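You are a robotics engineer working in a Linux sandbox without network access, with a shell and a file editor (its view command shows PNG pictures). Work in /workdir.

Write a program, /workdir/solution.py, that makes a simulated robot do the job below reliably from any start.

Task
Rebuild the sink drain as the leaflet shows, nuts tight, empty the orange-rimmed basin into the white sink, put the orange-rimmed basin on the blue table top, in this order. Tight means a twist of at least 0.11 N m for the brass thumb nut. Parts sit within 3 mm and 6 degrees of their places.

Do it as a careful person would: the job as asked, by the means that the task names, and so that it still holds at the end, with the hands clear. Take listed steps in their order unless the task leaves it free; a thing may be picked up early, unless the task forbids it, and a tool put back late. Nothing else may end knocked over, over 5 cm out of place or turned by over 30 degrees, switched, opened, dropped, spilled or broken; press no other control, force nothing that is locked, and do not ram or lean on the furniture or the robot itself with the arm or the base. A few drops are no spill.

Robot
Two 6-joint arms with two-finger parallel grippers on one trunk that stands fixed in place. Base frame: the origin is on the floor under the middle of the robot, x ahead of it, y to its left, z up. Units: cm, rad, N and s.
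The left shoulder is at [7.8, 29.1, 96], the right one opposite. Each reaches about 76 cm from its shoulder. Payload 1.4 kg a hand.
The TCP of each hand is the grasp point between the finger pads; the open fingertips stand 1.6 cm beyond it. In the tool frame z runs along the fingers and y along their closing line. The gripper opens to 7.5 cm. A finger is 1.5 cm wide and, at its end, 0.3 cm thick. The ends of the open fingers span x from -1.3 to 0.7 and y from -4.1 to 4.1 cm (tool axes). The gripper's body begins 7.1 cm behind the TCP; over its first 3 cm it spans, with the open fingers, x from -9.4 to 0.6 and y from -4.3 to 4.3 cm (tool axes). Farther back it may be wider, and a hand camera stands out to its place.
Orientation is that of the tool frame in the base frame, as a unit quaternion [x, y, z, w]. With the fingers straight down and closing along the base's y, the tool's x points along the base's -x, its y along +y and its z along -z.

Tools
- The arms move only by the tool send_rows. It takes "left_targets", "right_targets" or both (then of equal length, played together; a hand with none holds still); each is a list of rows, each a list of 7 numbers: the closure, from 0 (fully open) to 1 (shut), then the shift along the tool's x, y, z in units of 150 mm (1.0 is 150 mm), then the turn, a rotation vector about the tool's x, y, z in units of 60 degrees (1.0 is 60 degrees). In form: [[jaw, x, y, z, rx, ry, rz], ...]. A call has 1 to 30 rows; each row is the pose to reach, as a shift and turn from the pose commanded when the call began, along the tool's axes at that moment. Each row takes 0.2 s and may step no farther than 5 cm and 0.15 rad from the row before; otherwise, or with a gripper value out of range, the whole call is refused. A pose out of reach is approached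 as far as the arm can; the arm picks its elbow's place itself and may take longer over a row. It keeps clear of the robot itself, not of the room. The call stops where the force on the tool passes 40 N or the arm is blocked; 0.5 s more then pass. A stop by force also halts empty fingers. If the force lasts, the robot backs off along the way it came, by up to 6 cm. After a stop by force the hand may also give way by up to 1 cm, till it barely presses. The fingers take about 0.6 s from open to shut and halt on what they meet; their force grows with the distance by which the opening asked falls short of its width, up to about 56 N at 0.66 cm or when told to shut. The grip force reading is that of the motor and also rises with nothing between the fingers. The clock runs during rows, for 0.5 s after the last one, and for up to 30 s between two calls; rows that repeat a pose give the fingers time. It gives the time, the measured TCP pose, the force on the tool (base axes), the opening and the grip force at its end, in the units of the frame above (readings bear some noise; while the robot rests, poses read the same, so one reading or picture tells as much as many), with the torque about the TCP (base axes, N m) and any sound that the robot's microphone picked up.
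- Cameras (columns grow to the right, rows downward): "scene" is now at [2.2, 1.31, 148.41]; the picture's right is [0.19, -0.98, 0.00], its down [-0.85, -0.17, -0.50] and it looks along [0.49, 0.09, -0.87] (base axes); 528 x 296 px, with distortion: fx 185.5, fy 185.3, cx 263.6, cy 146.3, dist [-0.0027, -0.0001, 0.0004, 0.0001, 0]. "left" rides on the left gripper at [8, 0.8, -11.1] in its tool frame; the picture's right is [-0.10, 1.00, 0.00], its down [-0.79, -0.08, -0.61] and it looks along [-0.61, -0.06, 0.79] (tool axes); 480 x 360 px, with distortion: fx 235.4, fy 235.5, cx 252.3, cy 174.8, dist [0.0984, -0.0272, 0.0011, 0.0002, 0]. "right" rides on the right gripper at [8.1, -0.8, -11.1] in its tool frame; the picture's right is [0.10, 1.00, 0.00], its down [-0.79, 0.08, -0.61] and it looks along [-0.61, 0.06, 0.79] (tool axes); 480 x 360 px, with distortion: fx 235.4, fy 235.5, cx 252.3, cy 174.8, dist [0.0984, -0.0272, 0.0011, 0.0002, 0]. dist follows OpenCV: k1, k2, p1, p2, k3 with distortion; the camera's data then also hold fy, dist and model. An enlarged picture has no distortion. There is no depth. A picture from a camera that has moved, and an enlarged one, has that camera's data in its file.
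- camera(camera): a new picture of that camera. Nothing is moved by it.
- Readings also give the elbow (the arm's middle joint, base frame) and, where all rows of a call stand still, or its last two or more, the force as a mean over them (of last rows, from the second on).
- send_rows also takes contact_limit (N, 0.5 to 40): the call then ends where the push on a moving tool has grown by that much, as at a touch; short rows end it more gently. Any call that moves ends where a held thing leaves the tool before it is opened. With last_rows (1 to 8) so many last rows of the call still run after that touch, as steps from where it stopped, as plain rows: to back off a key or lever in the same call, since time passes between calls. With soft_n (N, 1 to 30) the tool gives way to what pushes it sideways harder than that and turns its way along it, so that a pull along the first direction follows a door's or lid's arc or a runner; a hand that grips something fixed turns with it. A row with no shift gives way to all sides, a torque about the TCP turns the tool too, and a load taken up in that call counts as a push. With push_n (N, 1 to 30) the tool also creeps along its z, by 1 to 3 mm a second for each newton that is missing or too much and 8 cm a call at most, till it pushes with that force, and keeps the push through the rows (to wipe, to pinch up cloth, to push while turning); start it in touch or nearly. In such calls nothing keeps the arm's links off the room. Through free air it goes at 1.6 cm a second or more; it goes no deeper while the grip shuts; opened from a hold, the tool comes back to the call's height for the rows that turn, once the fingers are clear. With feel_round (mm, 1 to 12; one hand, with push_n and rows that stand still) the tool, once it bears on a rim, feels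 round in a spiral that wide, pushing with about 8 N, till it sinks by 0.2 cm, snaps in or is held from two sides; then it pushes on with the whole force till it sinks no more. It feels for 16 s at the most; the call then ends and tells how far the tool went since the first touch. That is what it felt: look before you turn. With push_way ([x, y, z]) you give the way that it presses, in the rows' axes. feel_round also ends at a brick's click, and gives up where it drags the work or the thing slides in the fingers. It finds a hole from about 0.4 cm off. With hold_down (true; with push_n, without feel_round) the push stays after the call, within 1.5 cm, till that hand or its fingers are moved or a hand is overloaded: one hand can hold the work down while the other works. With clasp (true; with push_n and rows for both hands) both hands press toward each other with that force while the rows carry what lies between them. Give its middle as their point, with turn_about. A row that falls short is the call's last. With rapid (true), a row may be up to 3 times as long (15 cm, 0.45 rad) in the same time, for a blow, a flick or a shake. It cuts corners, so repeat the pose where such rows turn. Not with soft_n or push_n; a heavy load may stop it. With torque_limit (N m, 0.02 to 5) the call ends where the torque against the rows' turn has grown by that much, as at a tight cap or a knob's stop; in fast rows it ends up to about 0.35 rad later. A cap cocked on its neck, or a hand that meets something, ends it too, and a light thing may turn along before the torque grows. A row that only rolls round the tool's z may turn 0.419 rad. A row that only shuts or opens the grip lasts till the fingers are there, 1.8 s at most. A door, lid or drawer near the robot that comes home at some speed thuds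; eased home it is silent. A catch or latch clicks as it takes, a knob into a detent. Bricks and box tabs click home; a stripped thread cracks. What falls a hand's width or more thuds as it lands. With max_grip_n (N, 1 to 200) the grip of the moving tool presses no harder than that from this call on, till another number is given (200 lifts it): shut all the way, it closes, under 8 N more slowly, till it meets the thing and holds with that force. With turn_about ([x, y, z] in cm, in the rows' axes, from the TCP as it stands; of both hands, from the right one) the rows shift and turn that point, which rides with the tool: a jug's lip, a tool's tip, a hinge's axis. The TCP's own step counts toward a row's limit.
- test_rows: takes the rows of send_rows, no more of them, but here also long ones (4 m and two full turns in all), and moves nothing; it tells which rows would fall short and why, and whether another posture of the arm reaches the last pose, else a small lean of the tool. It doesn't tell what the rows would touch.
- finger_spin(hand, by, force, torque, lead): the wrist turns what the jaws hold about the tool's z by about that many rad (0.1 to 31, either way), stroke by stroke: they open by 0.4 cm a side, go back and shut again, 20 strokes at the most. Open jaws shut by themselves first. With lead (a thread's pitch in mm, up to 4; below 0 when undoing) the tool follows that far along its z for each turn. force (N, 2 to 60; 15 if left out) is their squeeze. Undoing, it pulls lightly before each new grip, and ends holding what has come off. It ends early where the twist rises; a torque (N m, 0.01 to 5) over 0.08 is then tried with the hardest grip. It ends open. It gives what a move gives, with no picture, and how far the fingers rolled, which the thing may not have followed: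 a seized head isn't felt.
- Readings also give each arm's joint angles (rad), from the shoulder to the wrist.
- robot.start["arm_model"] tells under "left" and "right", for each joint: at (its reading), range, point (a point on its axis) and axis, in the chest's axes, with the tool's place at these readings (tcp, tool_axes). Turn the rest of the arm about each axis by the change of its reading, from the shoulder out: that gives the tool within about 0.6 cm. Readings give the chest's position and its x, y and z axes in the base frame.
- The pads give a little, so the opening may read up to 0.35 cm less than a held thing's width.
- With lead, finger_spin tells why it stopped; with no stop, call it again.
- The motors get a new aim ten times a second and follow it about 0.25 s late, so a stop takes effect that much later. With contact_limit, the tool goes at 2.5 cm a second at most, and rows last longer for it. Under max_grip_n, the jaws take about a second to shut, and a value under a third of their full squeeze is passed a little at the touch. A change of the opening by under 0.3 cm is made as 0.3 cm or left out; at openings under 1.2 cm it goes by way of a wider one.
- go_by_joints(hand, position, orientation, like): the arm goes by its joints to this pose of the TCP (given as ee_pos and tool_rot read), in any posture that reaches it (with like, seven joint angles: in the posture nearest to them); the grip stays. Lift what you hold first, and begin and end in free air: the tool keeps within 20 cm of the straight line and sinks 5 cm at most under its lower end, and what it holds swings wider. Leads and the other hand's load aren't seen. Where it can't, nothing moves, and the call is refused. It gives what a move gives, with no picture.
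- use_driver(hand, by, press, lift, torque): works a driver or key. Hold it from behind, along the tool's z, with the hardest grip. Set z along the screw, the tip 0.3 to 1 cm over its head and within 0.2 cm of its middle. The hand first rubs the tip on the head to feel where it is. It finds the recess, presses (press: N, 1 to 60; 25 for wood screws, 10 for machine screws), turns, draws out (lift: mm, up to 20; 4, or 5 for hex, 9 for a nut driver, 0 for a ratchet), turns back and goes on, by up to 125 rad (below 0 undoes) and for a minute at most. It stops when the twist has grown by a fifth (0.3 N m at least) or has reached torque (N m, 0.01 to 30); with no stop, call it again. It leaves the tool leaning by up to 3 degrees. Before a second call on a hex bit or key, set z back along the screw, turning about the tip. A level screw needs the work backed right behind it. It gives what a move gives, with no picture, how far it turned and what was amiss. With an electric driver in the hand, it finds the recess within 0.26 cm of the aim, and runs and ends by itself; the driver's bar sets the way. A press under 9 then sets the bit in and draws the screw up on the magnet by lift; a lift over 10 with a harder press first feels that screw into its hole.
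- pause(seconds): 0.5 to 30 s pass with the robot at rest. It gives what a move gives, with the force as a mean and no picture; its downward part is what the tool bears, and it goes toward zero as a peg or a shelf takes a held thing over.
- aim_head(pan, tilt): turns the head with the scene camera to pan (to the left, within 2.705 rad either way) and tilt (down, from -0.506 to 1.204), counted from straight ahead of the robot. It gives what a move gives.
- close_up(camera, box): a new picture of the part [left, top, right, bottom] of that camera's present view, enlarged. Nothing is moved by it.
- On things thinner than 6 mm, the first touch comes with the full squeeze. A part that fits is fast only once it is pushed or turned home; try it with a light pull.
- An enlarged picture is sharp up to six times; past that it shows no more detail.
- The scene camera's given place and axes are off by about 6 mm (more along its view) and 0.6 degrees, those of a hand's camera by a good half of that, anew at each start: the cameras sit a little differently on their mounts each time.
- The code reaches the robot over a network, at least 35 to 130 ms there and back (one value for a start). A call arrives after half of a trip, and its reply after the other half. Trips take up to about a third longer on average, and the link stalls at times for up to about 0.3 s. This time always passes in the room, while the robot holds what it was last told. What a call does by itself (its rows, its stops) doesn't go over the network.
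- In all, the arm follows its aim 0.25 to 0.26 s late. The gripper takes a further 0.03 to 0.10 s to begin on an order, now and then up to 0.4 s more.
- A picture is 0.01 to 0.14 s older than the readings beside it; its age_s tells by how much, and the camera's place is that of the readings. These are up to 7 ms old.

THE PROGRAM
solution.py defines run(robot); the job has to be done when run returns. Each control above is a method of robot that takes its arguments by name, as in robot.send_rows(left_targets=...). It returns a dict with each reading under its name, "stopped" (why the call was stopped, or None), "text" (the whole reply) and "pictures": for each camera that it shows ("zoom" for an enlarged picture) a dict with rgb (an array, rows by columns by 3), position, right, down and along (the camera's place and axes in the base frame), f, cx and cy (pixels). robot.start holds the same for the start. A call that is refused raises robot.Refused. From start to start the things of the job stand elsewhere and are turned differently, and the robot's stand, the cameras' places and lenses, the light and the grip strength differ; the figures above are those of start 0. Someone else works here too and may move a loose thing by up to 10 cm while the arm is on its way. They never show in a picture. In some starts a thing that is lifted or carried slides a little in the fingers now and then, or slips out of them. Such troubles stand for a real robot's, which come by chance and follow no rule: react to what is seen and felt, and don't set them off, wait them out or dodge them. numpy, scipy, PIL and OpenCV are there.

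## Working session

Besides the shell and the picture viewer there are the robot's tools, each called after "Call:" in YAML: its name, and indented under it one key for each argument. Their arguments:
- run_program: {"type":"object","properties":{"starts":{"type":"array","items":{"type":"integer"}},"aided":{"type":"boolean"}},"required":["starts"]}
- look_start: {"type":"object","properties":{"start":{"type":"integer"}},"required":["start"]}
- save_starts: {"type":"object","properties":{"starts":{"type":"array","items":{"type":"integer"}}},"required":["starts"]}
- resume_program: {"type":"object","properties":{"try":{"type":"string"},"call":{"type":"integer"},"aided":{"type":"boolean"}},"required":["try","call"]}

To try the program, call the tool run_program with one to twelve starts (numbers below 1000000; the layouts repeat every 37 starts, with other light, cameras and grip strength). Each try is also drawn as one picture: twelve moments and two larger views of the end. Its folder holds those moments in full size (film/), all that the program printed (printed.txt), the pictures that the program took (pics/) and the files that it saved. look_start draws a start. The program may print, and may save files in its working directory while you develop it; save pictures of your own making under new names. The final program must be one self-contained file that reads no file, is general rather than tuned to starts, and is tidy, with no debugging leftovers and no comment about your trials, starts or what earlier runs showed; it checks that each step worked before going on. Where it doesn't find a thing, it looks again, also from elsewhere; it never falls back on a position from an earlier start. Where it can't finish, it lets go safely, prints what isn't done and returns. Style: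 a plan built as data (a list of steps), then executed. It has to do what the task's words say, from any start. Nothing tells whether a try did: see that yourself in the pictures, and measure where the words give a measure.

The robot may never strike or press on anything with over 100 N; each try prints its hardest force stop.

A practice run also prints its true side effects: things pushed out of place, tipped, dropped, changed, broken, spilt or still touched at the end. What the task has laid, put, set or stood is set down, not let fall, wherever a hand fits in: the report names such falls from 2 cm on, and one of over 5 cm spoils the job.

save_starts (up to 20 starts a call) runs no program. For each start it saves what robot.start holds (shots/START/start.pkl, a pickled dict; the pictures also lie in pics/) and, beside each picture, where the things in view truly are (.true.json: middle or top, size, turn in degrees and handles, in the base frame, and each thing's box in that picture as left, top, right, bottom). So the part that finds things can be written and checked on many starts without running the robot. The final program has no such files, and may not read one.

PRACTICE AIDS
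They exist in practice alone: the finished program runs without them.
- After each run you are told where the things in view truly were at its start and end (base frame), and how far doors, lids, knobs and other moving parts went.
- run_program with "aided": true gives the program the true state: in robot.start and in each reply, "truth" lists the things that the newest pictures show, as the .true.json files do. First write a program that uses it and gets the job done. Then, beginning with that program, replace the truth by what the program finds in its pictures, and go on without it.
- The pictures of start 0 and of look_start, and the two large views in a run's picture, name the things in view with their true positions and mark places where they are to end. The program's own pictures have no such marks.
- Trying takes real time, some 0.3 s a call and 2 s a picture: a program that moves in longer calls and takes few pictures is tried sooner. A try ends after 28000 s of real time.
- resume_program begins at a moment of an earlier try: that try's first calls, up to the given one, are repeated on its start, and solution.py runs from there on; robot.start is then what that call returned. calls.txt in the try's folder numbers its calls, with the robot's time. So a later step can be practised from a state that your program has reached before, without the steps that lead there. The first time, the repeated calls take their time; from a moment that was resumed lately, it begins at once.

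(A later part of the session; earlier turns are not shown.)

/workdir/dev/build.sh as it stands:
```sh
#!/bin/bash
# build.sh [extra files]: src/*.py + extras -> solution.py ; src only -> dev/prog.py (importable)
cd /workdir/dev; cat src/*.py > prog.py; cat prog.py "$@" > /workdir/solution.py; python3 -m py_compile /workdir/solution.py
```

```bash
cd /workdir; ls dev; wc -l dev/src/*.py
```

```text
a1.py
a2.py
a3.py
a4.py
a5.py
a6.py
a7.py
ana.py
b1.py
b2.py
b3.py
b4.py
b5.py
b6.py
b7.py
b8.py
b9.py
build.sh
c1.py
cases16.pkl
cm.py
d1.py
d2.py
d3.py
d4.py
d5.py
d6.py
dbg.py
e1.py
e10.py
e11.py
e2.py
e3.py
e4.py
e5.py
e6.py
e7.py
e8.py
e9.py
f1.py
f2.pkl
f2.py
f3.pkl
f3.py
f4.py
fake.py
fr.py
g1.py
g10.py
g11.py
g12.py
g13.py
g14.py
g15.py
g16.py
g17.py
g18.py
g19.py
g2.py
g20.py
g21.py
g22.py
g23.py
g3.py
g4.py
g5.py
g6.py
g7.py
g8.py
g9.py
h1.pkl
h1.py
h2.py
h3.py
h4.py
i1.pkl
i1.py
i2.py
i3.py
i4.py
i5.py
i6.py
i7.py
i7.txt
j1.py
j2.py
j3.py
j4.py
j5.py
j6.py
j7.py
j8.py
kin.py
lib0.py
lib1.py
mk.sh
mm.py
mont.py
off.py
prog.py
pud.py
pud2.py
q.py
res.py
rz.py
s1.py
s2.py
s3.py
s4.py
s5.py
s6.py
s7.py
s8.py
sol_v56.py
src
src_old1
src_old2
src_old3
src_old4
src_old5
src_old6
src_old7
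src_old8
src_old9
src_v56
src_v59
st_basin.py
st_x.py
sx.py
t1.py
t10.py
t11.py
t12.py
t13.py
t2.py
t20.py
t3.py
t4.py
t5.py
t6.py
t7.py
t8.py
t9.py
t_drag.py
t_tip.py
t_tip2.py
th.py
tidy1.py
unused.py
vis0.py
vis1.py
wrap.py
   356 dev/src/a_base.py
   426 dev/src/b_vision.py
   231 dev/src/c_hand.py
   303 dev/src/d_site.py
   800 dev/src/e_parts.py
   259 dev/src/f_basin.py
    50 dev/src/g_plan.py
  2425 total
```

```bash
cd /workdir/dev; ./build.sh; python3 unused.py; cat src/a_base.py
```

```text
2426 lines; >120: 0 >130: 0 120
"""Rebuild a sink drain from its loose parts, then empty a basin into the sink.

Lengths are in cm and angles in rad, in the robot's base frame.  The arms do not stand where they
are read to, so each is first calibrated on the drain with its own camera, and every grip and fit
is aimed by matching the known circles of the parts to the edges in that camera's pictures.
"""
from dataclasses import dataclass
from functools import lru_cache

import cv2
import numpy as np
from scipy.optimize import least_squares
from scipy.spatial import ConvexHull
from scipy.spatial.transform import Rotation

# ------------------------------------------------------------------ the workplace

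TABLE_Z = 74.0
RIM_Z = 74.4
FLOOR_Z = 67.0                          # of the sink, level with the drain's flange
SINK_INNER = np.array([19.3, 15.2])     # half sizes about the drain
SINK_OUTER = np.array([21.3, 17.2])
TABLE_FRONT, TABLE_BACK, TABLE_SIDE = 24.0, 45.0, 64.0      # the top's edges, from the drain
TAP = np.array([15.0, -6.0, 27.0])      # the spout's end, from the drain
FLANGE_RADIUS = 5.6
BORE = [(4.82, 0.0), (3.05, -0.6), (2.6, -2.85)]        # radius and height of the drain's steps
CUP_MOUTH = (1.76, -3.7)                # the same of the seated trap cup's rim
MIDDLE = np.zeros(3)                    # places in the drain, from its middle
STUDS = np.array([[0.0, 3.9, 0.0], [0.0, -3.9, 0.0]])
STUD_TOP = 1.05
BALL_RADIUS = 1.08
BASIN_RADIUS, BASIN_HEIGHT = 16.0, 11.6
UP = np.array([0.0, 0.0, 1.0])


@dataclass(frozen=True)
class Part:
    """A part's size, how it is gripped and where it belongs.  Heights are those of its foot."""
    radius: float
    height: float
    entry: float        # over the sink's floor, where it begins to go in
    seat: float         # over the sink's floor, in the finished drain
    drop: float         # how far above its seat it may be let go, where the fingers get no deeper
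    ends: float         # how far above its foot the fingers end
    touch: float        # how far above their ends they touch it
    free_gap: float
    grip_gap: float     # wider than the free gap for a part that is gripped from inside
    back: float = 0.0   # how far it is gripped from the fingers' middle toward their lower corner
    press: float = 0.0  # how much lower the fingers are sent, so that they bear on the ground

    @property
    def hollow(self):
        return self.grip_gap > self.free_gap


PARTS = {
    "cup": Part(2.25, 4.0, -0.3, -7.7, 1.5, 3.0, 1.0, 0.6, 2.45),
    "fallen cup": Part(2.25, 4.0, 0.0, 0.0, 0.0, 2.0, 0.9, 6.2, 3.7),
    "ball": Part(1.1, 2.2, -0.3, -7.3, 4.3, 0.85, 0.25, 3.6, 1.6),
    "ring": Part(2.9, 0.8, -0.3, -2.85, 0.8, 0.36, 0.44, 1.6, 4.3, press=0.35),
    "funnel": Part(2.9, 3.4, -0.3, -4.75, 2.4, 3.0, 0.2, 6.6, 5.3, back=0.25),
    "sieve": Part(2.9, 1.5, -0.3, -2.35, 1.8, 1.1, 0.2, 6.6, 5.3, back=0.25),
    "grate": Part(4.7, 2.2, STUD_TOP, -0.5, 0.2, 1.0, 0.5, 3.0, 0.6),
    "nut": Part(0.9, 1.4, STUD_TOP, 0.3, 0.2, 0.6, 0.35, 3.2, 1.15),
}


class Trouble(Exception):
    """A step did not work out."""


# ------------------------------------------------------------------ geometry

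def rot_x(a):
    c, s = np.cos(a), np.sin(a)
    return np.array([[1, 0, 0], [0, c, -s], [0, s, c]])


def rot_y(a):
    c, s = np.cos(a), np.sin(a)
    return np.array([[c, 0, s], [0, 1, 0], [-s, 0, c]])


def rot_z(a):
    c, s = np.cos(a), np.sin(a)
    return np.array([[c, -s, 0], [s, c, 0], [0, 0, 1]])


def turn(vector):
    return cv2.Rodrigues(np.asarray(vector, float))[0]


def turn_of(matrix):
    return Rotation.from_matrix(matrix).as_rotvec()


def norm(v):
    return float(np.linalg.norm(v))


def unit(v):
    return np.asarray(v, float) / np.linalg.norm(v, axis=-1, keepdims=True)


def wrap(angle, period=2 * np.pi):
    return (angle + period / 2) % period - period / 2


def ramp(x, zero, one):
    return np.clip((x - zero) / (one - zero), 0, 1)


def swing(a, b):
    """The smallest rotation that takes direction a to direction b."""
    axis = np.cross(a, b)
    return turn(axis / max(norm(axis), 1e-12) * np.arctan2(norm(axis), a @ b))


def circle(radius, z=0.0, n=48):
    a = np.arange(n) * 2 * np.pi / n
    return np.c_[radius * np.cos(a), radius * np.sin(a), np.full(n, z)]


def drum(place, radius, height, n=12):
    """Points round the foot and the top of an upright cylinder."""
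    return place + np.vstack([circle(radius, 0, n), circle(radius, height, n)])


def level_distance(points, place):
    return np.linalg.norm((np.asarray(points) - place)[..., :2], axis=-1)


class Pose:
    """A place p and axes R."""

    def __init__(self, p=(0, 0, 0), R=None):
        self.p = np.array(p, float)
        self.R = np.eye(3) if R is None else np.array(R, float)

    def __matmul__(self, other):
        return Pose(self.p + self.R @ other.p, self.R @ other.R)

    def __call__(self, points):
        return np.asarray(points, float) @ self.R.T + self.p

    def inverse(self):
        return Pose(-self.R.T @ self.p, self.R.T)

    def shifted(self, by):
        return Pose(self.p + by, self.R)

    def turned(self, R, about):
        return Pose(about + R @ (self.p - about), R @ self.R)

    def steps_to(self, other, length, angle):
        """Even steps to another pose, none longer or turning more than given."""
        shift, rotation = other.p - self.p, turn_of(other.R @ self.R.T)
        count = int(max(norm(shift) / length, norm(rotation) / angle)) + 1
        shares = np.arange(1, count) / count
        return [Pose(self.p + shift * share, turn(rotation * share) @ self.R) for share in shares] + [other]

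    @property
    def axis(self):
        return self.R[:, 2]

    @property
    def tilt(self):
        return float(np.arccos(np.clip(self.R[2, 2], -1, 1)))

    @property
    def yaw(self):
        return float(np.arctan2(self.R[1, 0], self.R[0, 0]))

    def with_yaw(self, yaw):
        return Pose(self.p, swing(UP, self.axis) @ rot_z(yaw))


# ------------------------------------------------------------------ kinematics

SIDE = {"left": 1, "right": -1}
JOINT_LOW = np.array([-2.583, -1.536, 0.035, -1.536, 0.035, -2.059])
JOINT_HIGH = np.array([3.019, 2.059, 3.054, 1.536, 3.107, 2.059])
JOINT_GIVE = np.array([1 / 80] * 3 + [1 / 10] * 3)      # rad for each N m
SHOULDER_OUT = 2.0
UPPER_ARM = 26.4
FOREARM = np.array([24.5, 0.0, 6.0])
WRIST_LINK = 7.4
WRIST_TO_TCP = np.array([-4.4, 0.0, -16.63])
FINGERS_DOWN = np.diag([-1.0, 1.0, -1.0])
STRAIGHT_ELBOW = np.arctan2(FOREARM[2], FOREARM[0])


def arm_root(side):
    return np.array([6.0, 30.0 * side, 96.0])


def chain(side, q):
    """The joints' places and axes, and the tool's pose, at joint angles q."""
    R = rot_z(-side * q[0])
    points = [arm_root(side)]
    points.append(points[-1] + SHOULDER_OUT * R[:, 0])
    points.append(points[-1] + R @ rot_y(q[1]) @ (UPPER_ARM * UP))
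    points.append(points[-1] + R @ rot_y(q[1] + q[2] - np.pi / 2) @ FOREARM)
    axes = [-side * UP, R[:, 1], R[:, 1], R[:, 1]]
    R = R @ rot_y(q[1] + q[2] + q[3] - np.pi)
    points += [points[-1] - WRIST_LINK * R[:, 2]] * 2
    axes.append(side * R[:, 0])
    R = R @ rot_x(side * (q[4] - np.pi / 2))
    axes.append(side * R[:, 2])
    R = R @ rot_z(side * q[5])
    return np.array(points), np.array(axes), Pose(points[-1] + R @ WRIST_TO_TCP, R @ FINGERS_DOWN)


def wrist_points(side, q):
    """The middles of the wrist's motors."""
    points, axes, _ = chain(side, q)
    return np.array([points[3], points[4], points[4] + 5.0 * side * axes[4]])


def forward(side, q):
    return chain(side, q)[2]


def inverse(side, pose):
    """The joint angles that give the tool this pose, or None."""
    R = pose.R @ FINGERS_DOWN
    wrist = pose.p - R @ WRIST_TO_TCP - arm_root(side)
    heading = np.arctan2(wrist[1], wrist[0])
    R = rot_z(-heading) @ R
    pitch, roll, spin = np.arctan2(R[0, 2], R[2, 2]), np.arcsin(np.clip(-R[1, 2], -1, 1)), np.arctan2(R[1, 0], R[1, 1])
    out = np.hypot(wrist[0], wrist[1]) - SHOULDER_OUT + WRIST_LINK * np.sin(pitch)
    up = wrist[2] + WRIST_LINK * np.cos(pitch)
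    fore = norm(FOREARM)
    cosine = (out ** 2 + up ** 2 - UPPER_ARM ** 2 - fore ** 2) / (2 * UPPER_ARM * fore)
    if abs(cosine) > 1:
        return None
    bend = np.arccos(cosine)
    shoulder = np.arctan2(out, up) - np.arctan2(fore * np.sin(bend), UPPER_ARM + fore * cosine)
    elbow = bend + STRAIGHT_ELBOW
    return np.array([-side * heading, shoulder, elbow, pitch + np.pi - shoulder - elbow,
                     side * roll + np.pi / 2, side * spin])


def joint_room(q):
    """How far the joints are from their ends and the elbow from being straight."""
    if q is None:
        return -1.0
    return float(min((q - JOINT_LOW).min(), (JOINT_HIGH - q).min(), 0.5 * (q[2] - STRAIGHT_ELBOW - 0.15)))


def weight_moments(side, q):
    """Roughly what the arm's own weight loads each joint with, in N m."""
    points, axes, tool = chain(side, q)
    places = np.array([points[1], (points[1] + points[2]) / 2, (points[2] + points[3]) / 2, points[3], points[4],
                       (2 * points[4] + tool.p) / 3])
    masses = np.array([0.0, 1.4, 1.0, 0.45, 0.4, 0.8])
    beyond = np.cumsum(masses[::-1])[::-1]
    lever = np.cumsum((masses[:, None] * places)[::-1], 0)[::-1] - beyond[:, None] * points
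    return 0.098 * (lever[:, 0] * axes[:, 1] - lever[:, 1] * axes[:, 0])


def hand_axes(heading, lean):
    """Fingers down, closing across the heading, their tips leaning along it."""
    return rot_z(heading) @ rot_y(-lean) @ FINGERS_DOWN


def heading_of(pose):
    return float(np.arctan2(-pose.R[0, 1], pose.R[1, 1]))


# ------------------------------------------------------------------ the gripper's shape

FULL_GAP = 7.5
TIP = np.array([0.0, 0.0, 1.6])         # middle of the fingers' ends, in the tool frame
FINGER_SECTIONS = [(1.6, -0.65, 0.7, 0.3), (0.1, -2.05, 0.71, 0.5), (-0.9, -2.95, 0.72, 0.72),
                   (-3.4, -5.3, 0.78, 1.6), (-6.7, -9.5, 0.85, 2.4)]        # z, x from, x to, thickness


def finger_corners(gap, which):
    return np.array([[x, which * (gap / 2 + t), z] for z, x0, x1, thick in FINGER_SECTIONS
                     for x in (x0, x1) for t in (0, thick)])


@lru_cache(None)
def hand_solids(gap):
    """The fingers and the gripper's body as convex solids: rows of planes, in the tool frame."""
    body = [[x, y, z] for x in (-9.6, 0.9) for y in (-6.5, 6.5) for z in (-6.7, -16.0)]
    solids = [np.array(body)]
    for which in (-1, 1):
        corners = finger_corners(gap, which)
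        solids += [corners[:12], corners[8:]]
    return [ConvexHull(s).equations for s in solids]


def hidden_by(solids, eye, points):
    """Which points are hidden from the eye by one of the convex solids."""
    hidden = np.zeros(len(points), bool)
    for planes in solids:
        start = planes[:, :3] @ eye + planes[:, 3] - 0.04
        slope = (points - eye) @ planes[:, :3].T
        reach = -start / np.where(np.abs(slope) < 1e-9, 1e-9, slope)
        enter = np.where(slope < 0, reach, -np.inf).max(1)
        leave = np.where(slope >= 0, reach, np.inf).min(1)
        hidden |= (enter < leave) & (enter < 1) & (leave > 0)
    return hidden


def drum_solid(pose, radius, height):
    return ConvexHull(pose(drum(0.0, radius, height))).equations


@lru_cache(None)
def finger_points(gap):
    """Points along the fingers' edges, in the tool frame."""
    points = []
    for which in (-1, 1):
        corners = finger_corners(gap, which).reshape(-1, 4, 3)
        points += [a + share * (b - a) for a, b in zip(corners, corners[1:]) for share in (0, 0.2, 0.4, 0.6, 0.8)]
    return np.vstack(points)


BODY_POINTS = np.array([[x, y, z] for x in (-9.6, -4.4, 0.9) for y in (-6.5, -3, 0, 3, 6.5) for z in (-6.7, -9.5)]
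                       + [[8 + x, y, z - 11.1] for x, z in ((1.5, 0), (-1.5, 0), (0, 1.4)) for y in (-2.1, 0, 2.1)])
HAND_POINTS = np.vstack([finger_points(4.0)[::3], BODY_POINTS])
CHEST = np.array([16.2, 43.1, 85.7])    # front, side and top of the beam that carries the arms


def body_clearance(pose):
    """How far the hand keeps from the robot's chest and shoulders."""
    points = pose(HAND_POINTS)
    shoulder = arm_root(np.sign(pose.p[1]))
    return float(min((np.abs(points) - CHEST).max(1).min(),
                     np.maximum(level_distance(points, shoulder) - 5.5, points[:, 2] - 101.0).min()))


def past_chest(eye, point):
    """How far a point lies beyond what the chest hides from an eye."""
    if eye[0] > CHEST[0] or abs(eye[1] + point[1]) / 2 > CHEST[1] + 3:
        return 9.0
    return float(point[0] - CHEST[0] - (CHEST[0] - eye[0]) * (CHEST[2] - point[2]) / max(eye[2] - CHEST[2], 0.5))


def finger_middle(lean, height):
    """How far the middle of a leaning finger lies ahead of its end, at a height above that end."""
    c, s = np.cos(lean), np.sin(lean)
    back = -(0.7 + s * height) / c
    front = 0.65 * c + (0.93 * c - s) * max(0.0, height - 0.65 * s) / (c + 0.93 * s)
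    return (back + front) / 2


def grip_pose(kind, heading, lean):
    """The tool's pose on an upright part, from that part's foot."""
    part = PARTS[kind]
    ends = max(part.ends + 2.4 * max(0.0, part.touch - 0.5) * max(0.0, -lean), 0.12 + 0.7 * abs(np.sin(lean)))
    ahead = -finger_middle(lean, max(0.1, part.touch + part.ends - ends))
    return Pose(ahead * rot_z(heading)[:, 0] + ends * UP, hand_axes(heading, lean)) @ Pose(-TIP - (part.back, 0, 0))
```

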